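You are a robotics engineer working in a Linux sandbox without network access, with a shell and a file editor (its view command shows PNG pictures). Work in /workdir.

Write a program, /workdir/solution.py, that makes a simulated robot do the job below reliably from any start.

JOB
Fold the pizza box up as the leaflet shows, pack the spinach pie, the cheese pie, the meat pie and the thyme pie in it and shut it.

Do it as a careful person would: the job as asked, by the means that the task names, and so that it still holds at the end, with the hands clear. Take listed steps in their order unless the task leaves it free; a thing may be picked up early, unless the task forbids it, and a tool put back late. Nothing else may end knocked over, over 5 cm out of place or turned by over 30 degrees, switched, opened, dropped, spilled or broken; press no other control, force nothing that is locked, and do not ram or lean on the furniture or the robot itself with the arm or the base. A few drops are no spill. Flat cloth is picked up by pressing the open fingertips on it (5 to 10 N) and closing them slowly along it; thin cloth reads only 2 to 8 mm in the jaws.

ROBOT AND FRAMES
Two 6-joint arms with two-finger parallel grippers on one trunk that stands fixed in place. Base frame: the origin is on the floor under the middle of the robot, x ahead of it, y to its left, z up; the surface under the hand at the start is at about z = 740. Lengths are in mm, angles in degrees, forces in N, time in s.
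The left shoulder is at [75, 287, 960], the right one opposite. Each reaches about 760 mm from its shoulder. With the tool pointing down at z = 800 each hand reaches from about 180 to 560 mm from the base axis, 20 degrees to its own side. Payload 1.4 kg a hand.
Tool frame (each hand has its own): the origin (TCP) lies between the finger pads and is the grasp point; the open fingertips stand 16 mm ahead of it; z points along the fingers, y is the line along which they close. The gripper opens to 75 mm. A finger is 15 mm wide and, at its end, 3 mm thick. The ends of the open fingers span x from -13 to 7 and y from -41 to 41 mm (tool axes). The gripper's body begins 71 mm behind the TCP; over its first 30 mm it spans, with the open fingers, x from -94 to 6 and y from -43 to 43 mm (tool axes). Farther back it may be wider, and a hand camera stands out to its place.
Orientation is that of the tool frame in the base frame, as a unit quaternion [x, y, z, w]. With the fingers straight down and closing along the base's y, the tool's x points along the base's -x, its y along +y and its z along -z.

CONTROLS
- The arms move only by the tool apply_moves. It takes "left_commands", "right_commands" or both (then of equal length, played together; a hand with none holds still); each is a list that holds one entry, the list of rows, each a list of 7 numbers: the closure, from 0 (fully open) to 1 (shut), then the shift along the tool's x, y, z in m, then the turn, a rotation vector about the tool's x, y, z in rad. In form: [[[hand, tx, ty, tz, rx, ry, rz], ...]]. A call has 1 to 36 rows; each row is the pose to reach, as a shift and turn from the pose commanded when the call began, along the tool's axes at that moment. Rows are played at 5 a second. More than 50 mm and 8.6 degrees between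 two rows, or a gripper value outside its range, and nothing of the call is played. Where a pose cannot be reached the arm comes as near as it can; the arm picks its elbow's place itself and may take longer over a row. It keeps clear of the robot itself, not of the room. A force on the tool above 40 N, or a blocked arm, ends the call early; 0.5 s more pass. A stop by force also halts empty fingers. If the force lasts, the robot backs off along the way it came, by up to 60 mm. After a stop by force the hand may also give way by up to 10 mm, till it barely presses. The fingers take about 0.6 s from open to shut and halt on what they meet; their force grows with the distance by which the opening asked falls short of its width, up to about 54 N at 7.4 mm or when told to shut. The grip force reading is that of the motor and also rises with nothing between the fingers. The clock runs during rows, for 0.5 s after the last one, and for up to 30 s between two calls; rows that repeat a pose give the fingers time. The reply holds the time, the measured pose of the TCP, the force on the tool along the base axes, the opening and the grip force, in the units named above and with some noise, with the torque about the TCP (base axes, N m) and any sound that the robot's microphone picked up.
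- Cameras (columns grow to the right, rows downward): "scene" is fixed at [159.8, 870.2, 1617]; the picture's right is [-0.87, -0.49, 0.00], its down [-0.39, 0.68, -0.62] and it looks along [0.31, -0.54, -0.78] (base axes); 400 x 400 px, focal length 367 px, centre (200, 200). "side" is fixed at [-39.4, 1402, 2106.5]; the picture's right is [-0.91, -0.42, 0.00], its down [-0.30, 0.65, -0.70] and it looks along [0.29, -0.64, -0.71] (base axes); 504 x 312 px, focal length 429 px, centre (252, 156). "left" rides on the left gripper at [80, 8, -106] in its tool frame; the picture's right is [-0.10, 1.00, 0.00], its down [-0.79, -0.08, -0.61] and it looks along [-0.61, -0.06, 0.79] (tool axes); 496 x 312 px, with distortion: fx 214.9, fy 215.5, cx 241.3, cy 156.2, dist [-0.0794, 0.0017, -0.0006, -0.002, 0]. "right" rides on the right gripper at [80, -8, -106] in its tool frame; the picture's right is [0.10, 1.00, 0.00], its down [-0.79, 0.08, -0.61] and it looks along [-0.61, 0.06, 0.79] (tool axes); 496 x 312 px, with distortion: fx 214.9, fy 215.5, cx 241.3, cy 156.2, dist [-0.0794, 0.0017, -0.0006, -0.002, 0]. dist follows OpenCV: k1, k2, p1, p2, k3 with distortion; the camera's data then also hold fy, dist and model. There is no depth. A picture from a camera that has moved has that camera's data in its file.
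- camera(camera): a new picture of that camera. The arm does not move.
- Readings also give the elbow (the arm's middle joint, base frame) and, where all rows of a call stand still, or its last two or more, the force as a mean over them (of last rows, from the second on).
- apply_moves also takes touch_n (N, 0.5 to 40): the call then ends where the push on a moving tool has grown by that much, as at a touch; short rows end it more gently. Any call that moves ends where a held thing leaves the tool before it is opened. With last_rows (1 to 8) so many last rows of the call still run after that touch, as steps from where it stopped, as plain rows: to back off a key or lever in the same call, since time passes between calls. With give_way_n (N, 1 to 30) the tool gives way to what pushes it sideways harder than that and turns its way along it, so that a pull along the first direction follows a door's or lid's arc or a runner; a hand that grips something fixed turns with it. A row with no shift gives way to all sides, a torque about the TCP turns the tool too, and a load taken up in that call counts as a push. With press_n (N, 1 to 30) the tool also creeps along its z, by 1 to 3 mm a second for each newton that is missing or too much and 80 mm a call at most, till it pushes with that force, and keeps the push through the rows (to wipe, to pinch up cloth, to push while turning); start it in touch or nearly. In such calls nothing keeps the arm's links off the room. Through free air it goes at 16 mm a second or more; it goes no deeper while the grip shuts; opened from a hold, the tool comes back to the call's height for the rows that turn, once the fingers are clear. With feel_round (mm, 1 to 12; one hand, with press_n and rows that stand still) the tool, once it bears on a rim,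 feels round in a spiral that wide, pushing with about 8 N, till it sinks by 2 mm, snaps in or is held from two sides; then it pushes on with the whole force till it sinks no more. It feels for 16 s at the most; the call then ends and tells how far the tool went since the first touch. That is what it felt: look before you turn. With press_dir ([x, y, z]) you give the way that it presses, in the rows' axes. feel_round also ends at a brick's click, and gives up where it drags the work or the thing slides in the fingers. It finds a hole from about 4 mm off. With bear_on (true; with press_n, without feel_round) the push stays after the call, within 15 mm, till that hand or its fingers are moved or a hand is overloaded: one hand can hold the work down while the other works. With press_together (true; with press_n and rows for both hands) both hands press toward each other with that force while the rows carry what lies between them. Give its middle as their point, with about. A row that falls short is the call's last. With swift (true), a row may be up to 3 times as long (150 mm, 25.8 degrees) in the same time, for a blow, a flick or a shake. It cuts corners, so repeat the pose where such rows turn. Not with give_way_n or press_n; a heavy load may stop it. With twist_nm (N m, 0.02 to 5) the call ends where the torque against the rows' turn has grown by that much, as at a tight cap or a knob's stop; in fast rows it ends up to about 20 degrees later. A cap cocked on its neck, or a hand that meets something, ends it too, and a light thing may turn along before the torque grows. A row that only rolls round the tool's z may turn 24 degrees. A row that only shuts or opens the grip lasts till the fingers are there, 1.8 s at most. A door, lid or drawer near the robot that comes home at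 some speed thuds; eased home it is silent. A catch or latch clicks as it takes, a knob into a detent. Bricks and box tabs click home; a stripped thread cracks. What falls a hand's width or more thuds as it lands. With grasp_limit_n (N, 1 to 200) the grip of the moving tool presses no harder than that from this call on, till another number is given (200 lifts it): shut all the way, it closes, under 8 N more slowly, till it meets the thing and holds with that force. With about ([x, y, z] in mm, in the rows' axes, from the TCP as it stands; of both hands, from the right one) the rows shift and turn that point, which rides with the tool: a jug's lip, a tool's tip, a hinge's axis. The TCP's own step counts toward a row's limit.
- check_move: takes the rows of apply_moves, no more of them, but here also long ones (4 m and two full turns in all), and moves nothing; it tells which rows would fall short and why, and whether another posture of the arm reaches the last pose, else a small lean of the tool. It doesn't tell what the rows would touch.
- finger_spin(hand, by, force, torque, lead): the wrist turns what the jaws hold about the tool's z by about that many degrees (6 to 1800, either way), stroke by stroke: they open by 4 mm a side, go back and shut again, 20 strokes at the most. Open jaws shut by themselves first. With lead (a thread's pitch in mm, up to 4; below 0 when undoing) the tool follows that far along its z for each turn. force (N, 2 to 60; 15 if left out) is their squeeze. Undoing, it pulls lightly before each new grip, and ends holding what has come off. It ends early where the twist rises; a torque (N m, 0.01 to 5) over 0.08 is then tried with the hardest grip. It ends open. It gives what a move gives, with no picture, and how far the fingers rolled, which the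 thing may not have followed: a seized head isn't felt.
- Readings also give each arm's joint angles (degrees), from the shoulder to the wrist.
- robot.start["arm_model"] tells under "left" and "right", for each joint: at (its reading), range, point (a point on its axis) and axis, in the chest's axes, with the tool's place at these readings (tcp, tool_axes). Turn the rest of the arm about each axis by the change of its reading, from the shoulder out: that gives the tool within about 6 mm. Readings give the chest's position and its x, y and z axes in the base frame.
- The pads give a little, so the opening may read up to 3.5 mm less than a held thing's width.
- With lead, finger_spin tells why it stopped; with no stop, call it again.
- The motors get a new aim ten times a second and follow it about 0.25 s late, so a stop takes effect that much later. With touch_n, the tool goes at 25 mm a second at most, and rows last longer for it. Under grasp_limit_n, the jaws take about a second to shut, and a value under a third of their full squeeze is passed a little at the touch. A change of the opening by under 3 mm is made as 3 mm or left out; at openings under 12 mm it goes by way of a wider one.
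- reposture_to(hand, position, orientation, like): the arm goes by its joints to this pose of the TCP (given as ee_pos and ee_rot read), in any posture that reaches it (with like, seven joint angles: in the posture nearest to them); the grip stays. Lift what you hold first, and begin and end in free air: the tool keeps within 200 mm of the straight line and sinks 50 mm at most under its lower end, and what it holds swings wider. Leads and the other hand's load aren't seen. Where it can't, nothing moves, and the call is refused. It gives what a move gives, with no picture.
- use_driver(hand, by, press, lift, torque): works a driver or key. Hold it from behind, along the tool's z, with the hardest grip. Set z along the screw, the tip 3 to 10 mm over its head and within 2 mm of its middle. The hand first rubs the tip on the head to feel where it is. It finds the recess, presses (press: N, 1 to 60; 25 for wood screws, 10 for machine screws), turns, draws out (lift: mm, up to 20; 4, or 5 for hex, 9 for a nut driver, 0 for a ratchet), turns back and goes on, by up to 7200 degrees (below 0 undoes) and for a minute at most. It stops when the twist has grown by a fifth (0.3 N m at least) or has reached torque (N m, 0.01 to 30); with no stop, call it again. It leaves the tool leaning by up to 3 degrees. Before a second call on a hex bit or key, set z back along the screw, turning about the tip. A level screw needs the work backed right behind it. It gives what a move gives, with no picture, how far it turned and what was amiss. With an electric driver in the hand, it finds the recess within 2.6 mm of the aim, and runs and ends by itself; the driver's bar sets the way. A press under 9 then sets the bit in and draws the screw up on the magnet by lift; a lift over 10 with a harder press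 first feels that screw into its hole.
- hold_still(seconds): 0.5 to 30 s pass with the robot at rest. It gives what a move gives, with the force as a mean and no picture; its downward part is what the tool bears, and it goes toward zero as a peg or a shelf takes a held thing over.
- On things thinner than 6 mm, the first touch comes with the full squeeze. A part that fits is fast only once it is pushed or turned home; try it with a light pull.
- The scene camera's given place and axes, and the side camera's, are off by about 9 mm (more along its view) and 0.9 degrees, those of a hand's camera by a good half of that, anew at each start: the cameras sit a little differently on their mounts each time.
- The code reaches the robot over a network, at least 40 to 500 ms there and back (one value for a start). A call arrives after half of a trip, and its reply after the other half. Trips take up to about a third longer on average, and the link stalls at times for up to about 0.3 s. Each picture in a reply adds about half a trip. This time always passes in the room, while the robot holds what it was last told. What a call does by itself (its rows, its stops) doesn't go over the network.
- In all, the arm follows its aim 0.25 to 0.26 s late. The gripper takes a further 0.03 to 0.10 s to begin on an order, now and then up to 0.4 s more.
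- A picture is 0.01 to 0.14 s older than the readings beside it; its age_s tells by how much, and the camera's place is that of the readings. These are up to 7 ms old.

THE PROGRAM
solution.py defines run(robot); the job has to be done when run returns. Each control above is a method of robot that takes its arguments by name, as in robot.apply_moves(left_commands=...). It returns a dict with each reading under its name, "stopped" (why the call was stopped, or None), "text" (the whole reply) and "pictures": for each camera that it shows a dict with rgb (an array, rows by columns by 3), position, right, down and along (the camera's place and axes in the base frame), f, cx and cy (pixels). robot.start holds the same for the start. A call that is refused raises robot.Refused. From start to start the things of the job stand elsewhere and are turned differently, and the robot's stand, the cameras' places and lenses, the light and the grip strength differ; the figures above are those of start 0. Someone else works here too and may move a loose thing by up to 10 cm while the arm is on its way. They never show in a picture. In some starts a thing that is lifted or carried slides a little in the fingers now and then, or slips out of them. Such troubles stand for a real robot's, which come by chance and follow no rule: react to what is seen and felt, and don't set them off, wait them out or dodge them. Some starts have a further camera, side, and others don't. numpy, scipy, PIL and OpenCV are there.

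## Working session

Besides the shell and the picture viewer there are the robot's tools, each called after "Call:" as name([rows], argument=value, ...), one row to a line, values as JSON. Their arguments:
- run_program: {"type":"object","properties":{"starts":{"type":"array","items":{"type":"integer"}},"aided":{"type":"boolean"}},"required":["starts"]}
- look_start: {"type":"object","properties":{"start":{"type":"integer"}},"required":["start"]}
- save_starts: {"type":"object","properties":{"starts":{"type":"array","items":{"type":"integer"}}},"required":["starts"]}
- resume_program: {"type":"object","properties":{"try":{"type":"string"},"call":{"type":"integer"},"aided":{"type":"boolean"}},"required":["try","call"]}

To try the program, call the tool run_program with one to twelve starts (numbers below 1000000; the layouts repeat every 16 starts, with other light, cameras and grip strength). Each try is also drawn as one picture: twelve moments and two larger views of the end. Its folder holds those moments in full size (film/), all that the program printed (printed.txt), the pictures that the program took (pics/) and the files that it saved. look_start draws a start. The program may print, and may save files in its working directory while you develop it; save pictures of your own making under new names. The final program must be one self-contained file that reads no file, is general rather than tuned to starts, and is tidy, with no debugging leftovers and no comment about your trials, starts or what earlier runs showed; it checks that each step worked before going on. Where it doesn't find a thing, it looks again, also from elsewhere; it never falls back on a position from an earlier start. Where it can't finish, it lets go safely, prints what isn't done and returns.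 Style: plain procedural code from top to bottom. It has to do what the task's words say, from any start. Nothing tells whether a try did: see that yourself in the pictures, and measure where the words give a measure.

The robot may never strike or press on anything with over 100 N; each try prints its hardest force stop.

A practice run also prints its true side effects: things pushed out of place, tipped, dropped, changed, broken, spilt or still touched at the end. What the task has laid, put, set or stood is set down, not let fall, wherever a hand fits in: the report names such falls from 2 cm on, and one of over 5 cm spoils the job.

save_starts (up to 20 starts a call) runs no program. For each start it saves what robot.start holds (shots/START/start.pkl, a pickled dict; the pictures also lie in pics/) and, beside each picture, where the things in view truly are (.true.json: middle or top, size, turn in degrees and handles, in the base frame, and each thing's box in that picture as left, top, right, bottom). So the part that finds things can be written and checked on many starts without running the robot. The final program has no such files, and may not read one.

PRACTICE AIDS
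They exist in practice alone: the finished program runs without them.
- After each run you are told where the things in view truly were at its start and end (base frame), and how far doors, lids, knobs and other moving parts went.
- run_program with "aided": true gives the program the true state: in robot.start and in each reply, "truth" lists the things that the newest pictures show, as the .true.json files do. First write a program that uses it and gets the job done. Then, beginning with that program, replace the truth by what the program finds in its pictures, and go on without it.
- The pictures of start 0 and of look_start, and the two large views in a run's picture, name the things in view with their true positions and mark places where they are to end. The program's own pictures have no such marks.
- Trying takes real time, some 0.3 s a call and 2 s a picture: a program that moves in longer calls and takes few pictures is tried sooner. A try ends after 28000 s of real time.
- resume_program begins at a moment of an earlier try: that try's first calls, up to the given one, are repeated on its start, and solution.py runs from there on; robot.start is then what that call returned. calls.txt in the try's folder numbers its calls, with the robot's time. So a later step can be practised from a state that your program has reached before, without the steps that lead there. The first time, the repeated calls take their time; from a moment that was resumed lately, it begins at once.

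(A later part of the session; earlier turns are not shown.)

Call:
resume_program(try="063_start48", call=474, aided=true)

```text
start 48: the program ran to its end; ended at 735 s after 111 calls; force stops 1, the hardest at 40 N; side effects: pie sheet was pushed out of place; pie box front is still touched; pie box inner is still touched; pie box left side is still touched; picture: runs/065_start48/film.png
truly, at the start (base frame, mm): pizza box middle [440.0, 317.0, 741.0], turned 1.0 degrees; spinach pie middle [497.0, -156.0, 754.0], turned -17.0 degrees; pizza box inside top [440.0, 318.0, 743.0], turned 1.0 degrees; cheese pie middle [600.0, -104.0, 753.0], turned 155.0 degrees; meat pie middle [568.0, -188.0, 753.0], turned -26.0 degrees; thyme pie middle [527.0, -76.0, 753.0], turned -13.0 degrees; pizza box left front ear middle [319.0, 187.0, 741.0], turned to -0.0 degrees (shut 90.0, open 0.0); pizza box inner wall middle [443.0, 129.0, 741.0], turned to 0.0 degrees (shut 90.0, open 0.0); pizza box wall top middle [443.0, 159.0, 741.0], turned to -0.0 degrees (shut 90.0, open 0.0); pizza box front wall middle [442.0, 188.0, 741.0], turned to -0.0 degrees (shut 90.0, open 0.0); pizza box left side middle [317.0, 315.0, 741.0], turned to 0.0 degrees (shut 90.0, open 0.0); red tin middle [510.0, -680.0, 760.0], turned -96.0 degrees; pizza box right front ear middle [565.0, 191.0, 741.0], turned to -0.0 degrees (shut 90.0, open 0.0); pizza box right side middle [563.0, 319.0, 741.0], turned to 0.0 degrees (shut 90.0, open 0.0); pizza box left back ear middle [315.0, 442.0, 741.0], turned to 0.0 degrees (shut 90.0, open 0.0); green tin middle [400.0, -850.0, 760.0], turned -87.0 degrees
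truly, at the end (base frame, mm): pizza box middle [385.0, 127.0, 742.0], turned 6.0 degrees; spinach pie middle [492.0, -266.0, 754.0], turned -17.0 degrees; pizza box inside top [385.0, 129.0, 743.0], turned 6.0 degrees; cheese pie middle [596.0, -216.0, 753.0], turned 155.0 degrees; meat pie middle [564.0, -299.0, 753.0], turned -26.0 degrees; thyme pie middle [524.0, -188.0, 753.0], turned -13.0 degrees; pizza box wall top middle [395.0, 29.0, 794.0], turned to 97.7 degrees (shut 90.0, open 0.0); pizza box inner wall middle [393.0, 48.0, 772.0], turned to 46.8 degrees (shut 90.0, open 0.0); pizza box front wall middle [396.0, 26.0, 768.0], turned to 89.8 degrees (shut 90.0, open 0.0); pizza box left side middle [290.0, 117.0, 768.0], turned to 91.5 degrees (shut 90.0, open 0.0); pizza box left back ear middle [308.0, 219.0, 767.0], turned to 86.2 degrees (shut 90.0, open 0.0); pizza box right front ear middle [462.0, 36.0, 768.0], turned to 89.6 degrees (shut 90.0, open 0.0); pizza box left front ear middle [329.0, 22.0, 767.0], turned to 89.6 degrees (shut 90.0, open 0.0); pizza box right side middle [481.0, 137.0, 768.0], turned to 90.0 degrees (shut 90.0, open 0.0); pizza box back wall middle [371.0, 254.0, 742.0], turned to -0.1 degrees (shut 90.0, open 0.0); pizza box right back ear middle [441.0, 234.0, 768.0], turned to 85.8 degrees (shut 90.0, open 0.0)
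truly, parts that move: pizza box left front ear turns from 90 (shut) to 0 (open) degrees: -0 at the start, -2.5 to 144.7 on the way, 89.6 at the end; pizza box inner wall turns from 90 (shut) to 0 (open) degrees: 0 at the start, 0 to 46.8 on the way, 46.8 at the end; pizza box wall top turns from 90 (shut) to 0 (open) degrees: -0 at the start, -0.3 to 97.7 on the way, 97.7 at the end; pizza box front wall turns from 90 (shut) to 0 (open) degrees: -0 at the start, -2 to 90.5 on the way, 89.8 at the end; pizza box left side turns from 90 (shut) to 0 (open) degrees: 0 at the start, 0 to 119.7 on the way, 91.5 at the end; pizza box right front ear turns from 90 (shut) to 0 (open) degrees: -0 at the start, -30.7 to 145.3 on the way, 89.6 at the end; pizza box right side turns from 90 (shut) to 0 (open) degrees: 0 at the start, 0 to 148.7 on the way, 90 at the end; pizza box left back ear turns from 90 (shut) to 0 (open) degrees: 0 at the start, 0 to 145.3 on the way, 86.2 at the end
state /workdir/runs/063_start48/state_474.pkl
shift ('near side', 40, 1) [385. 120.   6.] [385.4 122.9   6.2]
roll (0, -1, 0) -0.03091464968059338 -0.15784389933082488 12.233887919556985
   touch -1.9
#553 10,84 tip 11 90 F [-4  0] op 56 front=90.5 top=9.5 inner=7.6 ns=92.0 fs=87.9 nfe=90.0 ffe=90.0
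== kept 553 
#561 27,66 tip 29 77 F [-2  6] op 56 front=90.5 top=37.3 inner=12.9 ns=92.0 fs=87.9 nfe=90.1 ffe=90.1
#565 25,56 tip 30 62 F [0 7] op 54 front=90.4 top=62.0 inner=11.4 ns=92.0 fs=88.0 nfe=90.0 ffe=90.0
#569 24,46 tip 29 52 F [-1  7] op 49 front=88.7 top=76.2 inner=18.6 ns=92.0 fs=88.3 nfe=90.0 ffe=89.5
#573 30,40 tip 31 48 F [-4  9] op 35 front=88.6 top=76.9 inner=27.4 ns=91.6 fs=88.3 nfe=89.6 ffe=89.5
#577 31,33 tip 32 39 F [-4  5] op 33 front=89.4 top=93.5 inner=29.4 ns=91.5 fs=89.6 nfe=89.6 ffe=90.1
   #579 row 2 (right hand): the held thing left the tool
   #583 row 2 (right hand): the held thing left the tool
== kept 585 down
```

```bash
cd /workdir; grep -h "fs stand" runs/063_*/log.txt | sed 's/true nan.*//' | cut -c1-170; grep -h "ns stand" runs/063_*/log.txt | sed 's/true nan.*//' | cut -c1-170; sed -n 1,165p src/50_steps.py
```

```text
  #310 fs stand 30,1 tilt 61/62 op 2.2 -> est 89 
  #384 fs stand 30,1 tilt 63/62 op 2.1 -> est 89 
  #298 fs stand 30,1 tilt 64/62 op 2.2 -> est 90 
  #106 fs stand 0,1 tilt 62/62 op 2.2 -> est 89 
  #132 fs stand 60,1 tilt 47/48 op 2.2  #136 fs parted 60,1 tilt 45/48 op 13.3  #140 fs pressed 60,1 tilt 46/48 op 13.0 -> est 78 
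  #267 fs stand 30,1 tilt 62/62 op 2.2 -> est 88 
  #241 fs stand 84,1 tilt 47/48 op 2.3  #245 fs parted 84,1 tilt 46/48 op 13.7  #249 fs pressed 84,1 tilt 47/48 op 14.0 -> est 81 
  #403 fs stand 84,-1 tilt 62/62 op 2.3 -> est 92 
  #94 fs stand 30,1 tilt 48/48 op 2.2  #98 fs parted 30,1 tilt 46/48 op 13.7  #102 fs pressed 30,1 tilt 47/48 op 13.9 -> est 80 
  #252 fs stand 84,1 tilt 63/62 op 4.6 -> est 86 
  #92 fs stand 60,1 tilt 62/62 op 2.3 -> est 90 
  #366 fs stand 30,1 tilt 63/62 op 2.2 -> est 88 
  #241 fs stand 30,1 tilt 62/62 op 2.2 -> est 88 
  #257 fs stand 30,1 tilt 62/62 op 2.3 -> est 91 
  #352 fs stand 30,1 tilt 63/62 op 2.2 -> est 90 
  #185 ns stand -60,1 tilt 30/33 op 1.9 -> est 71 
  #257 ns stand 84,1 tilt 32/33 op 2.1 -> est 69 
  #418 ns stand 30,1 tilt 41/42 op 2.1  #422 ns parted 30,1 tilt 40/42 op 13.5  #426 ns pressed 30,1 tilt 41/42 op 13.7 -> est 79 
  #213 ns stand 84,1 tilt 32/33 op 2.1 -> est 69 
  #191 ns stand 30,1 tilt 41/42 op 2.2  #195 ns parted 30,1 tilt 41/42 op 13.6  #199 ns pressed 30,1 tilt 42/42 op 14.0 -> est 85 
  #225 ns stand 30,-1 tilt 46/48 op 2.0  #229 ns parted 30,-1 tilt 46/48 op 13.3  #233 ns pressed 30,-1 tilt 47/48 op 13.7 -> est 83 
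  #338 ns stand 30,1 tilt 36/37 op 2.0  #342 ns parted 30,1 tilt 36/37 op 13.7  #346 ns pressed 30,1 tilt 37/37 op 13.7 -> est 82 
  #189 ns stand 30,1 tilt 41/42 op 2.4  #193 ns parted 30,1 tilt 40/42 op 13.9  #197 ns pressed 30,1 tilt 41/42 op 14.2 -> est 82 
  #181 ns stand 30,1 tilt 36/37 op 2.0  #185 ns parted 30,1 tilt 36/37 op 13.3  #189 ns pressed 30,1 tilt 37/37 op 13.6 -> est 80 
  #241 ns stand 84,1 tilt 29/30 op 2.2 -> est 70 
  #106 ns stand 84,1 tilt 36/37 op 2.5  #110 ns parted 84,1 tilt 36/37 op 13.0  #114 ns pressed 84,1 tilt 37/37 op 13.3 -> est 80 
  #134 ns stand 84,-1 tilt 21/22 op 2.1 -> est 64 
  #312 ns stand 30,1 tilt 42/42 op 2.1  #316 ns parted 30,1 tilt 41/42 op 13.6  #320 ns pressed 30,1 tilt 42/42 op 14.0 -> est 81 
  #219 ns stand 30,1 tilt 35/37 op 2.1  #223 ns parted 30,1 tilt 35/37 op 13.4  #227 ns pressed 30,1 tilt 37/37 op 13.9 -> est 80 
# ---------------------------------------------------------------- finding the box

def level(point, height):
    return np.array([point[0], point[1], TABLE + height])


def heading(job):
    return turn(UP, job.x[2])


def at(job, u, v, height):
    return heading(job) @ (u, v, 0) + (job.x[0], job.x[1], TABLE + height)


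def supposing(job, views, changes):
    """A fit of the views with some numbers of the box's state set anew, each given as (index, spread, value)."""
    trial = SimpleNamespace(**{**vars(job), "x": job.x.copy(), "P": job.P.copy()})
    for change in changes:
        loosen(trial, *change)
    x, P, counts = fit_views(trial, views)
    met, shown = counts.sum(0)
    covered = sum(card_covered(job, view, x[BOX]) for view in views)
    return SimpleNamespace(x=x, P=P, share=met / max(shown, 1), merit=covered - 5 * (shown - met) - 250 * bool(changes))


def observe(job, *cameras, views=(), guesses=()):
    """Updates the estimate from new pictures, trying guesses at creases too. Tells if the box lay elsewhere."""
    views, before = [*views, *look(job, *cameras)], job.x[:3].copy()
    fits = [supposing(job, views, changes) for changes in [[], *guesses]]
    if max(fit.share for fit in fits) < 0.7:
        views += look(job, *(camera for camera in ("scene", "side") if camera in job.robot.start["pictures"] and camera not in cameras))
        fits = [supposing(job, views, changes) for changes in [[], *guesses]]
        for place, score in [find_box(job, view) for view in views]:
            if score > 0.3:
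                fits += [supposing(job, views, [*zip(range(3), (15, 15, 3), place), *changes]) for changes in [[], *guesses]]
    best = max(fits, key=lambda fit: fit.merit)
    LOGP('   fit', cameras, ' '.join('%.2f/%d' % (fit.share, fit.merit - fits[0].merit) for fit in fits), when=len(fits) > 1 + len(guesses) or best is not fits[0])
    job.x, job.P, job.share = best.x, best.P, best.share
    return np.linalg.norm((job.x[:3] - before) * (1, 1, 3)) > 30


def recheck(job, hand, guesses=()):
    """Looks once more from where a hand is about to start its work."""
    unsettle(job, 1.5, 0.3)
    if observe(job, hand, guesses=guesses):
        raise Failed("the box has moved")


def unsettle(job, shift, swing):
    """Lets the box's place be less sure, as after it has been touched."""
    for index, spread in enumerate((shift, shift, swing)):
        loosen(job, index, spread)


def view_from(job, hand, target, distance, roll=0, least_lean=0):
    """Brings a hand to where its camera sees the target in the free half of its picture."""
    def poses_of(style):
        R = downward(job, hand, target, *style[:2])
        return [(target - R @ (style[2] * unit([-0.28, 0, 0.96]) + (80, 0, -106)), R, 75)]

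    styles = [(lean, roll * share, distance + extra) for extra in (0, 60) for share in (1, 0.6, 0)
              for lean in range(least_lean, 61, 10)]
    style = choose(job, hand, styles, poses_of, 25)
    if style is None:
        return False
    travel(job, hand, *poses_of(style)[0])
    return True


def facing(job, hand):
    """The quarter turn from the box's u axis that a hand's camera faces most nearly."""
    x = aimed_pose(job, hand)[1][:, 0] @ heading(job)
    return 90 * round(np.degrees(np.arctan2(-x[1], -x[0])) / 90)


def survey(job, *spots, way=None, distance=250, guesses=()):
    """Looks at the box around some points (u, v) with the left hand, facing this many degrees from its u axis."""
    views, way = [], facing(job, "left") if way is None else way
    for spot in spots:
        target = at(job, *spot, 0)
        away = target - job.arm["left"].points[0]
        roll = job.x[2] + way - np.degrees(np.arctan2(away[1], away[0]))
        view_from(job, "left", target, distance, (roll + 180) % 360 - 180)
        views += look(job, "left")
    observe(job, "scene", views=views, guesses=guesses)


def park(job, hand):
    view_from(job, hand, np.array([400.0, 430.0 if hand == "left" else -400.0, TABLE]), 350)


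def calibrate(job, hand, sights):
    """Learns how an arm truly stands by looking at the box, with several guesses at its wrist while that is unsure."""
    pitch, yaw = PART[hand].start + 3, PART[hand].start + 4
    for u, v, distance, roll, lean in sights:
        if view_from(job, hand, at(job, u, v, 0), distance, roll, lean):
            views = look(job, hand)
            learn_mount(job, views[0])
            guesses = [[(pitch, 3, a), (yaw, 3, b)] for a in (-6, 0, 6) for b in (-5, 0, 5)]
            observe(job, views=views, guesses=guesses if job.P[yaw, yaw] > 2.5 ** 2 else ())


def felt_height(job, hand, local, height):
    """Learns from a point of the hand that rests on something at this height over the table."""
    p, R = pose(job, hand)
    point, row = p + R @ local, np.zeros(len(job.x))
    row[PART[hand]] = error_effects(job.arm[hand], job.x[PART[hand]], job.q[hand], point)[2]
    miss = TABLE + height - point[2]
    if -7 < miss < 16:
        measure(job, row, miss, 0.8)


def touch_down(job, hand, p, R, opening, height):
    """Feels for a surface that should lie just under the fingertips at this pose. Tells if it is there."""
    follow(job, hand, [(p + 8 * UP, R, opening)], speed=8)
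    settle(job, hand, p + 8 * UP, R, opening, within=1.5)
    for step in (11, 5, 5, 5, 5):
        before, (aim, axes) = pose(job, hand)[0][2], aimed_pose(job, hand)
        if follow(job, hand, [(aim - step * UP, axes, opening)], speed=3) or before - pose(job, hand)[0][2] < 0.4 * step:
            LOGP('   touch %.1f' % (pose(job, hand)[0][2] - p[2]))
            felt_height(job, hand, TIP, height)
            return True
    return False


def tap(job, hand, spot):
    """Tells whether the shut fingertips find the table at a spot."""
    def poses_of(lean):
        R = downward(job, hand, spot, lean, 0)
        return [(level(spot, rise) - R @ TIP, R, 0) for rise in (60, 0)]

    lean = choose(job, hand, (0, 12, 24, 34), poses_of, 10)
    if lean is None:
        return False
    above, on = poses_of(lean)
    travel(job, hand, *above)
    found = touch_down(job, hand, *on, 0)
    follow(job, hand, [above], speed=14)
    return found


def feel_table_edge(job):
    """Taps the table before the blank, to learn how near to the robot the box may be slid."""
    frames = panel_frames(job.x[BOX])
    x, off, job.table_edge = 250, 250, job.x[0] - 118
    while job.table_edge - off > 12:
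        y = next(y for y in range(int(job.x[1]) - 100, -900, -20) if from_card(frames, level((x, y), 0)) > 20)
        if tap(job, "left", level((x, y), 0)):
            job.table_edge = x
        else:
            off = x
        x = (off + job.table_edge) / 2
    LOGP('table edge', job.table_edge)


# ---------------------------------------------------------------- raising a flap that lies flat

WIDTH = {"near side": 53.2, "far side": 53.2, "near wing": 43.1, "far wing": 43.1, "flap": 44.3}
LEVEL_TILT = -2.4
# Rows for which a crease is held over: the walls are to stay square, the lid's flaps to keep some spring.
LINGER = {"near side": 45, "far side": 45, "near wing": 14, "far wing": 14, "flap": 13}
SIDE_PLACES, WING_PLACES = (0, -30, 30, -60, 60, -84, 84), (0, -40, 40)
PLACES = {"near side": SIDE_PLACES, "far side": SIDE_PLACES, "near wing": WING_PLACES, "far wing": WING_PLACES,
          "flap": (0, -30, 30, -58, 58)}
```

```bash
cd /workdir && awk '/== kept .* 6 t=/{f=1} /== kept .* 7 t=/{f=0} f' runs/063_start54/log.txt | cut -c1-220 | grep -v "^ *T:" ; echo --55;  awk '/== kept .* 6 t=/{f=1} f' runs/063_start55/log.txt | cut -c1-200 | grep -v "^ *T:" | head -50; cat src/60_pies.py
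```

```text
== kept 920 6 t=1222
spinach take 54 28 [  3.   4. -12.] 0.76 put 51 28 [30. 34.]
   touch -0.9
   gripped 53.0 1.7
   lifted 50.3 3.1
   held 50.3 2.6 -> 50.3
   packed [35.2 26.4] []
cheese take 15 16 [1. 0. 0.] 0.84 put 51 16 [-42.  34.]
   touch -2.6
   gripped 46.4 2.2
   lifted 46.4 1.9
   held 46.4 1.8 -> 46.4
   packed [-43.3  31.1] []
meat take 44 16 [ 2. -1. -4.] 0.90 put 51 16 [ 30. -38.]
   touch -2.2
   #1048 row 6 (right hand): the held thing left the tool
   gripped 44.1 3.3
   lifted 44.1 3.6
   held 44.1 3.2 -> 44.1
   see meat [421.5  87.4] 0.67 0.65 0.54 0.18 [419.5  79.4  44. ]
   packed [ 27.2 -45.8] []
thyme take 15 10 [-1.  0.  0.] 0.82 put 51 10 [-42. -38.]
   touch -2.7
   #1095 row 11 (right hand): the held thing left the tool
   gripped 43.3 6.2
   lifted 45.2 1.3
   held 45.2 0.7 -> 45.2
   packed [-45.5 -42.7] []
#1116 pack the pies est [387.7 122.1   6. ] fs=92 ns=89 ffe=87 nfe=86 fbe=84 nbe=88 front=91 top=84 inner=95 back=28 lid=-3 fw=88 nw=91 flap=87 sh 0.99
--55
== kept 844 6 t=1003
   see spinach [ 425. -236.] 0.49 0.75 0.35 0.68 [ 409. -178.  100.]
spinach take 430 28 [-2.  0. -4.] 0.79 put 51 28 [30. 34.]
   touch -1.4
   gripped 50.9 3.1
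   lifted 50.9 2.2
   held 50.9 2.4 -> 50.9
   packed [23.5 39.7] []
cheese take 15 16 [-1.  0.  0.] 0.84 put 51 16 [-42.  34.]
   touch -3.2
   gripped 46.3 2.1
   lifted 46.3 2.1
   held 46.3 2.7 -> 46.3
   see cheese [339.2 144.9] 0.68 0.51 0.47 0.11 [341.2 146.9   0. ]
   packed [-39.8  35.8] []
   see meat [ 427. -238.] 0.43 -0.04 0.37 0.66 [ 374. -250.   56.]
   see meat [ 427. -238.] 0.42 0.05 0.34 0.69 [ 374. -251.   56.]
   see meat [384.5 115.4] 0.63 0.29 0.52 0.04 [307.5 229.4  32. ]
Could not pack the pies: the meat pie is out of reach.
FAILED the meat pie is out of reach ['pack_pies', 'pack_pie', 'carry_pie']
== kept 969 failed
#975 backed off est [384.  116.6   5.8] fs=90 ns=92 ffe=87 nfe=86 fbe=86 nbe=87 front=91 top=84 inner=95 back=29 lid=-4 fw=87 nw=89 flap=86 sh 0.94
   see meat [ 425. -236.] 0.49 -0.02 0.24 0.72 [ 370. -255.   80.]
   see meat [ 425. -236.] 0.49 -0.07 0.23 0.71 [ 370. -255.   80.]
   see meat [384.  116.6] 0.66 0.36 0.51 0.15 [308.  228.6  52. ]
meat take 52 40 [ 12.   1. -44.] 0.11 put 51 22 [ 30. -38.]
   see meat [308.  228.6] 0.67 0.36 0.22 0.16 [319.  236.6  44. ]
   see meat [ 425. -236.] 0.45 -0.04 0.30 0.71 [ 374. -250.   56.]
   see meat [384.  116.6] 0.66 0.31 0.51 0.12 [308.  229.6  48. ]
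meat take 48 40 [ 16.  -5. -32.] 0.13 put 51 22 [ 30. -38.]
   see meat [308.  229.6] 0.68 0.35 0.23 0.15 [320.  236.6  44. ]
   see meat [ 427. -238.] 0.46 -0.01 0.28 0.58 [ 374. -250.   60.]
   see meat [384.  116.6] 0.66 0.35 0.52 0.15 [308.  230.6  48. ]
meat take 48 40 [  7. -10.   8.] 0.06 put 51 22 [ 30. -38.]
   see meat [308.  230.6] 0.66 0.37 0.27 0.13 [319.  235.6  44. ]
   see meat [ 425. -238.] 0.46 -0.09 0.27 0.71 [ 374. -250.   60.]
   see meat [384.  116.6] 0.66 0.39 0.53 0.14 [309.  229.6  52. ]
meat take 52 40 [ 11.   1. -44.] 0.09 put 51 22 [ 30. -38.]
   see meat [309.  229.6] 0.69 0.35 0.25 0.17 [319.  235.6  44. ]
   see meat [ 427. -236.] 0.45 -0.05 0.29 0.65 [ 374. -250.   56.]
   see meat [384.  116.6] 0.65 0.34 0.54 0.10 [308.  229.6  48. ]
meat take 48 40 [  7. -10.   8.] 0.04 put 51 22 [ 30. -38.]
   see meat [308.  229.6] 0.67 0.39 0.22 0.15 [319.  233.6  48. ]
   see meat [ 425. -238.] 0.45 -0.07 0.28 0.68 [ 374. -250.   60.]
   see meat [384.  116.6] 0.67 0.33 0.52 0.13 [308.  229.6  48. ]
meat take 48 40 [ 16.  -4. -40.] 0.10 put 51 22 [ 30. -38.]
   see meat [308.  229.6] 0.69 0.38 0.25 0.14 [318.  233.6  44. ]
   see meat [ 427. -238.] 0.46 -0.08 0.27 0.72 [ 368. -250.   56.]
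   see meat [384.  116.6] 0.66 0.31 0.52 0.10 [309.  229.6  52. ]
meat take 52 40 [ 11.   0. -40.] 0.10 put 51 22 [ 30. -38.]
# ---------------------------------------------------------------- the tray

def see_tray(job, near, reach, distance=290):
    """Looks for the tray with the right hand's camera. Tells if it is seen."""
    if not view_from(job, "right", level(near, 0), distance):
        return False
    place, score = find_tray(job, look(job, "right")[0], np.asarray(near, float), reach)
    if score > 0.42:
        job.tray = place
    return score > 0.42


def locate_tray(job):
    """Finds the tray, searching the table to the right of the box if it isn't where it is expected."""
    spots = [(x, y) for y in (-150, -300, -20) for x in (420, 600)]
    if job.tray is None:
        place, score = find_tray(job, look(job, "scene")[0], np.array([480.0, -200.0]), 300)
        first = [place[:2]] if score > 0.35 else []
    else:
        first = [job.tray[:2]]
    for spot in first + spots:
        if see_tray(job, spot, 200, 350) and see_tray(job, job.tray[:2], 50):
            if not job.tray_touched:
                job.tray_home = job.tray.copy()
            return
    raise Failed("the tray is not to be found")


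def rim_grip(place, style, rise):
    """The pose with the jaws astride one of the tray's four rims."""
    quarter, side, lean, back = style
    out = turn(UP, place[2] + quarter)[:, 0]
    ahead = side * cross(out, UP)
    R = tool_axes(rising(ahead, lean - 90), side * out)
    return level(place, TRAY_FLOOR + 2.5 + rise) + (94 if quarter % 180 else 84) * out - back * ahead - R @ TIP, R


def slide_tray(job, goal):
    """Slides the tray by its rim to a place."""
    hand = "right"
    for _ in range(4):
        goal[2] = job.tray[2] + (goal[2] - job.tray[2] + 90) % 180 - 90
        if np.linalg.norm((goal - job.tray) * (1, 1, 1.5)) < 16:
            return
        way = np.degrees(np.arctan2(*(goal - job.tray)[1::-1])) - job.tray[2]
        quarters = sorted((0, 90, 180, 270), key=lambda quarter: -abs(np.cos(np.radians(quarter - way))))
        styles = [(quarter, side, lean, back) for back in (0, 55) for lean in (0, 12, 24, 34, 42)
                  for quarter in quarters for side in (1, -1)]
        style = choose(job, hand, styles, lambda style: [(*rim_grip(place, style, rise), 24)
                                                         for place in (job.tray, goal) for rise in (70, 0)], 14)
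        if style is None:
            raise Failed("the tray's rim is out of reach")
        travel(job, hand, *rim_grip(job.tray, style, 110), 75)
        place, score = find_tray(job, look(job, hand)[0], job.tray[:2], 30)
        LOGP('   slide', style, goal, place, '%.2f' % score)
        place[2] = job.tray[2] + (place[2] - job.tray[2] + 90) % 180 - 90
        if score > 0.3 and abs(place[2] - job.tray[2]) < 8:
            start, job.tray, job.tray_touched = place, place, True
            follow(job, hand, [(*rim_grip(start, style, 30), 24)], speed=14, grasp_limit_n=200)
            touch_down(job, hand, *rim_grip(start, style, 0), 24, 3)
            follow(job, hand, [(*rim_grip(start, style, 1), 24)], rest=0)
            settle(job, hand, *rim_grip(start, style, 0), 24, within=1.5)
            move_jaws(job, hand, 0, 5)
            if 0.5 < opening_of(job, hand) < 8:
                follow(job, hand, [(*rim_grip(start + share * (goal - start), style, 3), 0)
                                   for share in np.linspace(0, 1, 5)], speed=8, spin=2)
                settle(job, hand, *rim_grip(goal, style, 1), 0, within=3)
                job.tray = goal.copy()
            move_jaws(job, hand, 22, 3)
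            follow(job, hand, [(*rim_grip(job.tray, style, 70), 22)])
        locate_tray(job)
    raise Failed("the tray does not slide to its place")


def clear_tray(job):
    """Slides the tray, if need be, out of the way of the box's front and well within reach."""
    x = max(FRONT_PLACE[0], job.table_edge + 60)
    front = placed(panel_frames(np.r_[x, FRONT_PLACE[1:], np.zeros(14)]), EDGE_PANEL, EDGE_POINT)[EDGE_PANEL >= NAMES.index("front")]

    def trouble(place):
        reach = np.linalg.norm(place[:2] - job.arm["right"].points[0][:2])
        crowding = max(0, 35 - from_tray(place, front)) + max(0, 20 - from_tray(place, level((x, FRONT_PLACE[1] - 160), 0)))
        return np.linalg.norm(place - job.tray) + 6 * crowding + 6 * max(0, reach - 550)

    places = [job.tray + (dx, dy, 0) for dx in range(-150, 41, 10) for dy in range(-240, 41, 10)]
    places = [place for place in places if min(job.tray[0], job.table_edge + 120) <= place[0] <= max(job.tray[0], job.far_limit - 130)]
    goal = min(places, key=trouble)
    felt = job.tray[1] + (TRAY @ turn(UP, job.tray[2])[:2, :2].T)[:, 1].min() + 10
    while goal[1] - 75 < felt and tap(job, "right", level((min(goal[0], 480), felt - 32), 0)):
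        felt -= 32
    goal = min((place for place in places if place[1] - 75 >= felt), key=trouble)
    LOGP('tray', job.tray, 'felt', felt, 'goal', goal)
    if np.linalg.norm(goal - job.tray) > 24:
        slide_tray(job, goal)


def push_box(job, length):
    """Pushes the box back by its front wall."""
    def pose_at(style, v, height):
        R = heading(job) @ turn(UP, -style[1]) @ tool_axes(rising(np.array([0, 1, 0]), style[0] - 90), (-1, 0, 0))
        return at(job, 0, v, height) - R @ TIP, R, 0

    path = [(-125, 85), (-125, 25), (length - 106, 25), (length - 125, 25), (length - 135, 85)]
    style = choose(job, "right", [(lean, swing) for lean in (30, 40) for swing in (0, 20, 35)],
                   lambda style: [pose_at(style, *place) for place in path[:2]] + [pose_at(style, path[2][0], 110)], 12)
    if style is None:
        raise Failed("the front wall is out of reach")
    travel(job, "right", *pose_at(style, *path[0]))
    recheck(job, "right")
    follow(job, "right", [pose_at(style, *place) for place in path[1:]], speed=7)
    for index, value in enumerate(at(job, 0, length, 0)[:2]):
        loosen(job, index, 10, value)
    unsettle(job, 0, 6)
    look_at_lid(job)


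def return_tray(job):
    """Puts the tray back where it stood."""
    if not job.tray_touched:
        return
    locate_tray(job)
    if np.linalg.norm(job.tray[:2] - job.tray_home[:2]) < 16 and abs((job.tray[2] - job.tray_home[2] + 90) % 180 - 90) < 10:
        return
    box = placed(panel_frames(job.x[BOX]), EDGE_PANEL, EDGE_POINT)
    length = next((length for length in range(0, 400, 5) if from_tray(job.tray_home, box + length * heading(job)[:, 1]) > 22), 0)
    if length:
        push_box(job, length + 8)
    slide_tray(job, job.tray_home.copy())


# ---------------------------------------------------------------- the pies

GENTLE = 2.6
SLOTS = [(30, 34), (-42, 34), (30, -38), (-42, -38)]
SLOTS += [(u, v) for u in (-55, -25, 10, 50) for v in (-52, -10, 25, 58)]


def floor_at(job, point):
    """The height of what a pie at this point stands on."""
    if from_tray(job.tray, level(point, 0)) == 0:
        return TRAY_FLOOR
    return 2 * HALF_CARD if from_card(panel_frames(job.x[BOX]), level(point, HALF_CARD)) == 0 else 0.0


def in_box(job, point):
    return np.abs((point[:2] - job.x[:2]) @ heading(job)[:2, :2]).max() < 62


def pie_grip(point, floor, way, lean, rise):
    """The pose with the pads round a pie's middle, the fingers leaning toward a direction."""
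    ahead = turn(UP, way)[:, 0]
    R = tool_axes(rising(ahead, lean - 90), cross(UP, ahead))
    return level(point, floor + 3.5 + rise) + (1 + 0.13 * lean) * ahead - R @ TIP, R


def pie_ways(name, place):
    """The directions from which a pie can be taken by two parallel sides, each with the point between those."""
    if name == "spinach":
        return [(place[2] + corner + side, place[:2] + 6 * turn(UP, place[2] + corner)[:2, 0])
                for corner in (0, 120, 240) for side in (90, -90)]
    return [(place[2] + way, place[:2]) for way in range(0, 360, 90 if name == "meat" else 15)]


def see_pie(job, name, first):
    """Finds a pie, looking first round one point, then all round the tray and the box. Gives it and the others seen."""
    tray, box = job.tray[:2], job.x[:2]
    for spot in [first, tray, box, (tray + box) / 2] + [tray + step for step in ((0, -120), (-120, 0), (120, 0), (0, 120))]:
        if not view_from(job, "right", level(spot, 0), 270):
            continue
        view = look(job, "right")[0]
        found = {each: find_pie(job, view, each, spot, 130, floor_at(job, spot)) for each in PIES}
        LOGP('   see', name, spot, ' '.join('%.2f' % score for _, score in found.values()), found[name][0], when=found[name][1] < 0.55)
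        if found[name][1] <= 0.42 and in_box(job, first):
            place, score = find_pie(job, view, name, first, 18, 2 * HALF_CARD)
            found[name] = place, score + 0.17
        if found[name][1] > 0.42:
            return found.pop(name)[0], [place[:2] for place, score in found.values() if score > 0.42]
    raise Failed("the %s pie is not to be found" % name)


def beyond_rim(place, half, points):
    """How far points lie outside an oblong; below 0 they are inside it."""
    out = np.abs((points - place[:2]) @ turn(UP, place[2])[:2, :2]) - half
    return np.linalg.norm(np.maximum(out, 0), axis=-1) + np.minimum(out.max(-1), 0)


def finger_room(job, way, point, lean, opening, others):
    """The room that the open fingers have round a point, to other pies, to the tray's rim and to the box's walls."""
    def fingers(*lengthwise):
        return np.array([turn(UP, way)[:2, :2] @ (x, side * (opening / 2 + 4)) for x in lengthwise for side in (1, -1)]) + point

    rooms = [np.linalg.norm(fingers(-14, 0, 10) - other, axis=1).min() - 29 for other in others]
    for place, half, height in ((job.tray, (85, 95), 14), (job.x[:3], (95, 98), 55)):
        ends = fingers(-8 - height * np.tan(np.radians(lean)), 0, 4 + height * np.tan(np.radians(42 - lean)))
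        rooms.append((np.sign(beyond_rim(place, half, point)) * beyond_rim(place, half, ends)).min() - 3)
    return min(rooms)


def grip_style(job, ways, floor, opening, others, leans):
    """The handiest of the directions (with their points) and leans for the right hand to stand astride a pie."""
    def awkwardness(style):
        way, point, lean = style
        away = point - job.arm["right"].points[0][:2]
        askew = abs((way - np.degrees(np.arctan2(away[1], away[0])) + 180) % 360 - 180)
        return 0.4 * askew + abs(lean - leans[0]) + 12 * max(0, 7 - finger_room(job, *style, opening, others))

    styles = sorted([(way, point, lean) for way, point in ways for lean in leans], key=awkwardness)
    return choose(job, "right", styles[:60], lambda style: [(*pie_grip(style[1], floor, style[0], style[2], rise), opening)
                                                            for rise in (70, 0)], 6)


def slot_style(job, opening, lean):
    """A free place in the box, and how the hand stands there, leaning as nearly by so much as may be."""
    others = list(job.packed.values())
    leans = [lean] + [each for each in (0, 8, 16, 22, 28, 34) if each != lean]
    for slot in SLOTS:
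        point = at(job, *slot, 0)[:2]
        if all(np.linalg.norm(point - other) > 63 for other in others):
            ways = [(job.x[2] + way, point) for way in range(-30, 121, 15)]
            if style := grip_style(job, ways, 2 * HALF_CARD, opening, others, leans):
                return style
    raise Failed("no free place in the box is in reach")


def carry_pie(job, name, place, others, missed):
    """Takes a pie gently, not from a direction that has missed it, and sets it down in the box. Gives where it should now be."""
    hand, floor = "right", floor_at(job, place)
    wide, snug = np.array((74, 50.0) if name == "spinach" else (68, 45.0)) - (0, min(len(missed), 2))
    lean = slot_style(job, wide - 5, 10)[2]
    ways, leans = pie_ways(name, place), [lean, 0, 8, 16, 22, 28, 34, 40]
    untried = [option for option in ways if all(abs((option[0] - way + 90) % 180 - 90) > 25 for way in missed)]
    style = grip_style(job, untried, floor, wide, others, leans) or grip_style(job, ways, floor, wide, others, leans)
    if style is None:
        raise Failed("the %s pie is out of reach" % name)
    way, point, lean = style
    slot_way, slot, slot_lean = slot_style(job, wide - 5, lean)
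    travel(job, hand, *pie_grip(point, floor, way, lean, 70), 75)
    seen, score = find_pie(job, look(job, hand)[0], name, place[:2], 25, floor)
    LOGP(name, 'take %.0f %d' % (way, lean), seen - place, '%.2f' % score, 'put %.0f %d' % (slot_way, slot_lean), to_box(job, level(slot, 0))[:2])
    if score < 0.38:
        return place[:2]
    way, point = min(pie_ways(name, seen if PIES[name][1] else np.r_[seen[:2], way]), key=lambda option: abs((option[0] - way + 180) % 360 - 180))
    follow(job, hand, [(*pie_grip(point, floor, way, lean, 26), wide)], speed=12, grasp_limit_n=GENTLE)
    settle(job, hand, *pie_grip(point, floor, way, lean, 26), wide, within=1.5)
    grip = pie_grip(point, floor, way, lean, 0)
    touch_down(job, hand, *grip, wide, floor + 0.5 + 4 * np.sin(np.radians(lean)))
    follow(job, hand, [(grip[0] + UP, grip[1], wide)], rest=0)
    settle(job, hand, *grip, wide, within=1.5)
    move_jaws(job, hand, snug, 10)
    LOGP('   gripped', opening_of(job, hand), job.reading['right_grip_force'])
    follow(job, hand, [(*pie_grip(point, floor, way, lean, 14), snug)], speed=5, rest=4)
    width = opening_of(job, hand)
    LOGP('   lifted', width, job.reading['right_grip_force'])
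    if width > snug + 12 or (width < snug + 1.5 and job.reading["right_grip_force"] < 0.6):
        follow(job, hand, [(*pie_grip(point, floor, way, lean, 4), snug)], speed=5)
        move_jaws(job, hand, wide, 5)
        follow(job, hand, [(*pie_grip(point, floor, way, lean, 70), wide)])
        missed.append(way)
        job.tray_touched = True
        return point
    slot_way, low = way + (slot_way - way + 180) % 360 - 180, 1.5 + 26 * abs(np.sin(np.radians(slot_lean - lean)))
    path = [pie_grip(point, floor, way, lean, 30)]
    for share in np.linspace(0, 1, 13):
        spot = point + share * (slot - point)
        from_box = np.linalg.norm(np.maximum(np.abs((spot - job.x[:2]) @ heading(job)[:2, :2]) - 104, 0))
        path.append(pie_grip(spot, floor, way + share * (slot_way - way), lean + share * (slot_lean - lean), np.interp(from_box, (55, 110), (66, 30))))
    down = pie_grip(slot, 2 * HALF_CARD, slot_way, slot_lean, low)
    stopped = follow(job, hand, [(*step, snug) for step in path], speed=11)
    LOGP('   held %.1f %.1f -> %.1f' % (width, job.reading['right_grip_force'], opening_of(job, hand)))
    if stopped and "left the tool" in stopped:
        nudge(job, hand, 15 * UP)
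        return pose(job, hand)[0][:2]
    if stopped:
        follow(job, hand, [(*path[-1], snug)])
    settle(job, hand, *path[-1], snug, tries=1, within=2)
    nudge(job, hand, down[0] + 6 * UP - path[-1][0])
    settle(job, hand, *down, snug, within=1.5)
    move_jaws(job, hand, wide - 5, 5)
    nudge(job, hand, 66 * UP)
    return slot


def pack_pie(job, name):
    """Carries a pie over till it is seen to lie well inside the box."""
    if name in job.packed:
        return
    locate_tray(job)
    spot, missed = job.tray[:2], []
    for attempt in range(7):
        place, others = see_pie(job, name, spot)
        if in_box(job, place):
            job.packed[name] = place[:2]
            LOGP('   packed', to_box(job, level(place, 0))[:2], [(t['centre'], t['tilt']) for t in [job.robot.truth.get(name + ' pie')] if t])
            return
        if attempt:
            locate_tray(job)
        spot = carry_pie(job, name, place, others, missed)
    raise Failed("the %s pie does not get into the box" % name)
```

```bash
cd /workdir && for d in runs/058_* runs/063_*; do awk -v d=${d#runs/} '/ take /{if(l)print l; l=d" "$1" "$3" "$4} /left the tool/{if(l&&!g)l=l" STOP("$3")"} /gripped/{l=l" g "$2" "$3} /lifted/{l=l" l "$2" "$3} / held [0-9]/{l=l" h "$5} /packed|Could not/{if(l)print l; l=""}' $d/log.txt; done | grep " g " | sort -k2,2 -s | cut -c1-100
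```

```text
058_start32 cheese 15 16 g 46.5 2.1 l 46.5 2.1 h 46.5
058_start33 cheese 45 16 g 44.7 2.7 l 44.7 2.3 h 44.7
058_start34 cheese 45 16 g 45.2 2.8 l 45.2 2.8 h 45.2
058_start40 cheese 0 16 STOP(11) g 43.2 0.1 l 43.2 0.9 h 43.2
058_start42 cheese 15 34 g 45.8 1.4 l 45.8 1.9 h 45.8
058_start43 cheese 30 16 g 46.2 2.7 l 46.2 1.9 h 46.2
058_start46 cheese 15 28 g 45.2 3.4 l 45.2 2.7 h 45.2
063_start49 cheese 45 16 STOP(9) g 45.6 2.3 l 45.8 2.7 h 45.8
063_start51 cheese 0 22 g 46.5 1.9 l 46.5 2.4 h 46.5
063_start52 cheese 15 16 g 45.6 2.5 l 45.6 2.7 h 45.6
063_start53 cheese 0 16 g 45.7 3.0 l 45.7 2.9 h 45.7
063_start54 cheese 15 16 g 46.4 2.2 l 46.4 1.9 h 46.4
063_start55 cheese 15 16 g 46.3 2.1 l 46.3 2.1 h 46.3
063_start59 cheese 30 16 g 45.6 2.7 l 45.6 2.2 h 45.6
063_start60 cheese 0 16 STOP(5) g 44.9 2.7 l 44.9 2.8 h 44.9
063_start62 cheese 0 16 STOP(8) g 44.9 0.1 l 45.1 1.0 h 45.1
063_start63 cheese 15 16 g 46.6 2.1 l 46.6 2.2 h 46.6
058_start32 meat 334 16 g 46.5 2.8 l 46.5 2.1 h 46.5
058_start33 meat 84 16 g 44.7 3.5 l 44.7 3.0 h 44.7
058_start34 meat 90 16 g 44.5 3.2 l 44.5 4.0 h 44.5
058_start40 meat 32 16 g 44.1 3.8 l 44.1 3.8 h 44.1
058_start42 meat 330 22 g 45.8 2.8 l 45.8 3.0 h 45.8
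058_start43 meat 56 16 g 45.1 3.0 l 44.9 3.0 STOP(18) h 42.6
058_start43 meat 52 16 g 44.9 3.1 l 44.9 2.5 h 44.9
058_start46 meat 314 16 g 45.2 3.0 l 45.2 2.8 h 45.2
063_start49 meat 90 16 STOP(6) g 44.6 3.4 l 44.6 3.9 h 44.6
063_start51 meat 24 34 g 45.4 2.7 l 45.4 2.6 h 45.5
063_start52 meat 20 16 g 45.5 2.6 l 45.5 3.0 h 45.5
063_start53 meat 16 0 g 46.3 2.9 l 46.3 2.6 h 46.3
063_start54 meat 44 16 STOP(6) g 44.1 3.3 l 44.1 3.6 h 44.1
063_start59 meat 76 16 g 45.6 3.1 l 45.6 2.9 h 45.6
063_start60 meat 12 16 g 45.6 3.0 l 45.6 2.5 h 45.6
063_start62 meat 314 16 STOP(5) g 45.1 3.2 l 45.1 2.9 h 45.1
063_start63 meat 338 16 g 47.0 1.7 l 47.0 1.7 h 47.0
058_start32 spinach -18 28 g 49.9 2.9 l 49.9 3.5 h 49.9
058_start33 spinach -30 28 g 49.6 3.8 l 49.6 3.4 h 49.6
058_start34 spinach 282 28 g 48.3 4.9 l 48.3 4.8 h 48.3
058_start40 spinach 10 28 g 48.9 4.4 l 48.9 4.4 h 48.9
058_start42 spinach -26 28 g 50.9 2.4 l 50.9 2.8 h 50.9
058_start43 spinach 82 28 g 53.2 2.4 l 53.2 2.1 h 49.6
058_start46 spinach -38 28 g 50.2 3.8 l 50.2 4.4 h 50.2
063_start49 spinach 94 28 g 53.4 2.4 l 53.4 2.1 h 53.4
063_start51 spinach 34 28 STOP(8) g 49.1 3.1 l 49.1 4.3 h 49.1
063_start52 spinach 26 28 STOP(9) g 49.6 3.5 l 49.7 3.2 h 49.7
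063_start53 spinach 402 28 STOP(8) g 48.4 3.9 l 48.4 5.2 h 48.4
063_start54 spinach 54 28 g 53.0 1.7 l 50.3 3.1 h 50.3
063_start55 spinach 430 28 g 50.9 3.1 l 50.9 2.2 h 50.9
063_start59 spinach 82 28 g 52.9 1.8 l 52.9 1.6 h 52.9
063_start60 spinach 382 28 g 50.4 4.1 l 50.4 3.6 h 50.4
063_start62 spinach -38 28 STOP(6) g 50.1 3.2 l 50.1 2.9 h 50.1
063_start63 spinach -14 28 g 52.5 1.9 l 52.5 1.2 h 52.5
058_start32 thyme 15 10 g 45.3 2.6 l 45.3 2.8 h 45.3
058_start33 thyme 45 10 g 46.4 2.2 l 46.4 1.6 h 46.4
058_start34 thyme 45 10 STOP(10) g 42.9 4.9 l 42.9 4.9 h 42.9
058_start40 thyme 0 10 g 46.5 2.2 l 46.5 1.8 h 46.5
058_start42 thyme 15 22 STOP(9) g 42.2 5.4 l 42.6 5.7 h 42.6
058_start43 thyme 30 10 g 43.3 4.8 l 43.3 4.8 h 43.3
058_start46 thyme 0 10 g 46.0 2.4 l 46.0 2.3 h 46.0
063_start49 thyme 45 10 g 45.6 3.1 l 45.6 2.5 h 45.6
063_start51 thyme 0 10 g 46.6 1.7 l 46.6 1.9 h 46.6
063_start52 thyme 0 10 g 47.5 1.7 l 47.5 1.3 h 46.8
063_start53 thyme 0 10 g 46.3 2.3 l 46.3 1.5 h 46.3
063_start54 thyme 15 10 STOP(11) g 43.3 6.2 l 45.2 1.3 h 45.2
063_start59 thyme 30 10 g 47.5 1.2 l 47.5 1.6 h 47.5
063_start60 thyme 0 10 g 46.2 2.1 l 46.2 1.6 h 46.2
063_start62 thyme 0 10 g 45.5 2.8 l 45.5 2.9 h 45.5
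063_start63 thyme 15 10 g 46.6 2.3 l 46.6 1.5 h 46.6
```

```bash
cd /workdir && grep -n "^def \|^[A-Z_]* = " src/30_see.py && sed -n '/^TRAY = /,$p' src/30_see.py; cat lib0.py; ls *.py
```

```text
4:BOX = slice(0, 17)
5:PART = {"left": slice(17, 45), "right": slice(45, 73), "scene": slice(73, 79), "side": slice(79, 85)}
6:FIXED_SPREAD = np.array([8, 8, 8, 0.7, 0.7, 0.7])
7:PICTURE_SPREAD = np.array([0.6, 0.6, 0.6, 0.15, 0.15, 0.2])
8:TIP_CORNER = np.array([[6.5, -40.0, 15.0], [6.5, 40.0, 15.0]])
11:def project(view, points):
22:def sample(image, pixels):
28:def make_view(job, camera, picture):
43:def aim_view(job, view, x, jitter=np.zeros(6)):
57:def camera_effects(job, view, x):
69:def pixel_slopes(view, points, normals):
75:def camera_rows(view, points, slopes):
79:def box_rows(frames, panel, points, slopes):
87:def arm_capsules(job, hand, q):
94:def behind_arms(job, view, points):
105:def seen_edges(job, view, frames):
127:def find_edges(view, pixels, normals, reach):
141:def fit_views(job, views, reaches=(24, 24, 16, 10, 6, 4, 3, 3)):
183:def card_covered(job, view, box):
195:def card_colour(warmth):
199:def measure(job, rows, misses, noise):
208:def fingertip_pixels(view):
228:def learn_mount(job, view):
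243:def loosen(job, index, spread, value=None):
251:def behind_fingers(view, pixels):
264:def from_above(job, view, low, high, cell, height):
275:def drawn(outlines, cell, radius):
284:def mean_under(values, stencil):
288:def disc(radius):
292:def standing_out(values, shape, inward, outward):
298:def best_match(plan, headings, score_at):
309:def find_box(job, view):
326:def rounded(corners, radius):
331:def oblong(x, y):
335:TRAY = rounded(oblong(75, 85), 10)
337:TRIANGLE = np.array([turn(UP, a)[:2, :2] @ (35, y) for a in (0, 120, 240) for y in (-6, 6)])
339:PIES = {
347:def find_tray(job, view, near, reach):
359:def find_pie(job, view, name, near, reach, floor):
TRAY = rounded(oblong(75, 85), 10)
TRAY_FLOOR, PIE_HEIGHT = 4.0, 18.0
TRIANGLE = np.array([turn(UP, a)[:2, :2] @ (35, y) for a in (0, 120, 240) for y in (-6, 6)])
# Each pie: its outline, the turn after which that repeats, its size at foot and top, the colour of its middle.
PIES = {
    "spinach": (TRIANGLE, 120, (1.0, 0.72), (0.77, 0.58, 0.3)),
    "cheese": (rounded([(0, 0)], 26), 0, (0.88, 0.98), (0.88, 0.78, 0.56)),
    "meat": (rounded(oblong(15, 15), 11), 90, (0.92, 0.98), (0.45, 0.26, 0.17)),
    "thyme": (rounded([(0, 0)], 26), 0, (0.88, 0.98), (0.32, 0.3, 0.18)),
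}


def find_tray(job, view, near, reach):
    """The dark tray's likeliest x, y and heading near a point, and how well it fits there (1 at best)."""
    plan = from_above(job, view, near - reach - 150, near + reach + 150, max(2.0, reach / 100), 9)
    dark = plan.known * np.clip((0.42 - plan.light) / 0.15, -1, 1) * (plan.rgb[..., 0] - plan.rgb[..., 2] < 0.1)

    def score_at(R):
        return standing_out(dark, drawn([TRAY @ R], plan.cell, 160), 12 / plan.cell, 12 / plan.cell)

    place, _ = best_match(plan, np.arange(0, 180, 6.0), score_at)
    return best_match(plan, place[2] + np.arange(-5, 5.1, 1.0), score_at)


def find_pie(job, view, name, near, reach, floor):
    """A pie's likeliest x, y and heading near a point, and how well its shape and filling fit there (1 at best)."""
    outline, period, (foot, top), colour = PIES[name]
    for cell, span in ((2.0, reach), (1.0, 9)):
        plan = from_above(job, view, near - span - 80, near + span + 80, cell, floor)
        warmth = np.where(plan.known, plan.warmth, np.median(plan.warmth[plan.known]) if plan.known.any() else 0)
        warmth = cv2.blur(np.clip(100 * warmth, 0, 255).astype(np.uint8), (3, 3))
        crust = np.minimum((warmth - 16.0 - cv2.medianBlur(warmth, 2 * int(55 / cell) + 1)) / 10,
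                           (plan.rgb[..., 0] - plan.rgb[..., 2] - 0.09) / 0.05)
        crust = np.clip(crust, -1, 1) * plan.known
        nearer = PIE_HEIGHT / (view.eye[2] - TABLE - floor - PIE_HEIGHT)
        lean = (near - view.eye[:2]) * nearer
        tint = np.stack([mean_under(plan.rgb[..., k], drawn([rounded([lean], 11)], cell, 80)) for k in range(3)], -1)
        unlike = np.log((tint + 0.05) / np.add(colour, 0.05))
        unlike = np.linalg.norm(unlike - 0.65 * unlike.mean(2, keepdims=True), axis=2)
        unlike = cv2.erode(np.maximum(3 * (unlike - 0.12), 0), disc(3 / cell))
        unlike += 9 * (np.abs(plan.grid - near).max(2) > span)

        def score_at(R):
            hull = rounded(np.vstack([foot * outline @ R, top * (1 + nearer) * outline @ R + lean]), 0)
            return standing_out(crust, drawn([hull], cell, 80), 8 / cell, 8 / cell) - unlike

        place, score = best_match(plan, np.arange(0, period + 1, 4 * cell), score_at)
        if score < 0:
            break
        near = place[:2]
    return place, score
import numpy as np, pickle, json, glob
from scipy.spatial.transform import Rotation as Rot
def load(i):
    return pickle.load(open(f'/workdir/shots/{i}/start.pkl','rb'))
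def truth(i):
    th={}
    for f in glob.glob(f'/workdir/shots/{i}/pics/*.true.json'):
        for t in json.load(open(f))['things']: th[t['name']]=t
    return th
def ray(p,u,v):
    return p['along']+p['right']*(u-p['cx'])/p['f']+p['down']*(v-p['cy'])/p['f']
def hit(p,u,v,z):
    d=ray(p,u,v); return p['position']+d*(z-p['position'][2])/d[2]
import cv2
def proj(p,X):
    X=np.asarray(X,float); d=X-p['position']; z=d@p['along']; x=d@p['right']/z; y=d@p['down']/z
    if 'dist' in p:
        k1,k2,p1,p2,k3=p['dist']; r2=np.minimum(x*x+y*y,4); f=1+k1*r2+k2*r2*r2+k3*r2**3
        x,y=x*f+2*p1*x*y+p2*(r2+2*x*x), y*f+p1*(r2+2*y*y)+2*p2*x*y
    return np.stack([p['cx']+p['f']*x,p['cy']+p.get('fy',p['f'])*y],-1),z
def rect(p,c,yaw,u0,u1,v0,v1,s,z=743):
    U,V=np.meshgrid(np.arange(u0,u1,1/s),np.arange(v0,v1,1/s),indexing='ij')
    a=np.radians(yaw); X=np.stack([c[0]+U*np.cos(a)-V*np.sin(a),c[1]+U*np.sin(a)+V*np.cos(a),0*U+z],-1)
    uv,zz=proj(p,X); uv[zz<10]=-10
    return cv2.remap(p['rgb'],uv[...,0].astype(np.float32),uv[...,1].astype(np.float32),cv2.INTER_CUBIC)
def save(n,im): cv2.imwrite('/workdir/v/'+n+'.png',np.ascontiguousarray(im[...,::-1]))
def mosaic(ims,nc):
    ims=list(ims)
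    while len(ims)%nc: ims.append(np.zeros_like(ims[0]))
    return np.vstack([np.hstack(ims[i:i+nc]) for i in range(0,len(ims),nc)])
def log(run): return pickle.load(open(glob.glob(f'/workdir/runs/{run:03d}_*/log.pkl')[0],'rb'))
def logs(run,start):
    L=pickle.load(open(f'/workdir/runs/{run:03d}_start{start}/log.pkl','rb'))
    for l in L:
        if l['pic']['rgb'].ndim<3: l['pic']['rgb']=cv2.imdecode(l['pic']['rgb'],1)
    return L
def boxpose(i):
    th=truth(i); from boxm import PANELS
    loc={'pizza box':(0,0),'pizza box inner wall':(0,-187.6),'pizza box wall top':(0,-158.2),'pizza box front wall':(0,-128.3),'pizza box left side':(-123.1,0),'pizza box right side':(123.1,0),'pizza box back wall':(0,128.1),'pizza box left front ear':(-123,-127.6),'pizza box right front ear':(123,-127.6),'pizza box left back ear':(-123,127.5),'pizza box right back ear':(123,127.5)}
    A=np.array([loc[n] for n in loc if n in th]);B=np.array([th[n]['centre'][:2] for n in loc if n in th])
    a=(A-A.mean(0))@[1,1j];b=(B-B.mean(0))@[1,1j];z=(b*a.conj()).sum();z/=abs(z)
    c=B.mean(0)@[1,1j]-z*(A.mean(0)@[1,1j])
    return dict(x=c.real,y=c.imag,yaw=np.degrees(np.angle(z)))
boxm.py
core.py
core_old.py
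dry.py
e1.py
e10.py
e11.py
e12.py
e13.py
e14.py
e15.py
e16.py
e17.py
e18.py
e19.py
e2.py
e20.py
e21.py
e22.py
e23.py
e24.py
e25.py
e3.py
e4.py
e5.py
e6.py
e7.py
e8.py
e9.py
ea.py
eb.py
ec.py
ecommon.py
ed.py
empty.py
final.py
h0.py
h1.py
kin.py
lib0.py
m.py
m1.py
mv.py
solution.py
t.py
t_cal.py
t_cl.py
t_edge.py
t_jump.py
t_mer.py
t_ov.py
t_p0.py
t_p1.py
t_p2.py
t_p3.py
t_p4.py
t_p5.py
t_p6.py
t_p7.py
t_p8.py
t_reach.py
t_roll.py
t_scan.py
t_scan2.py
```

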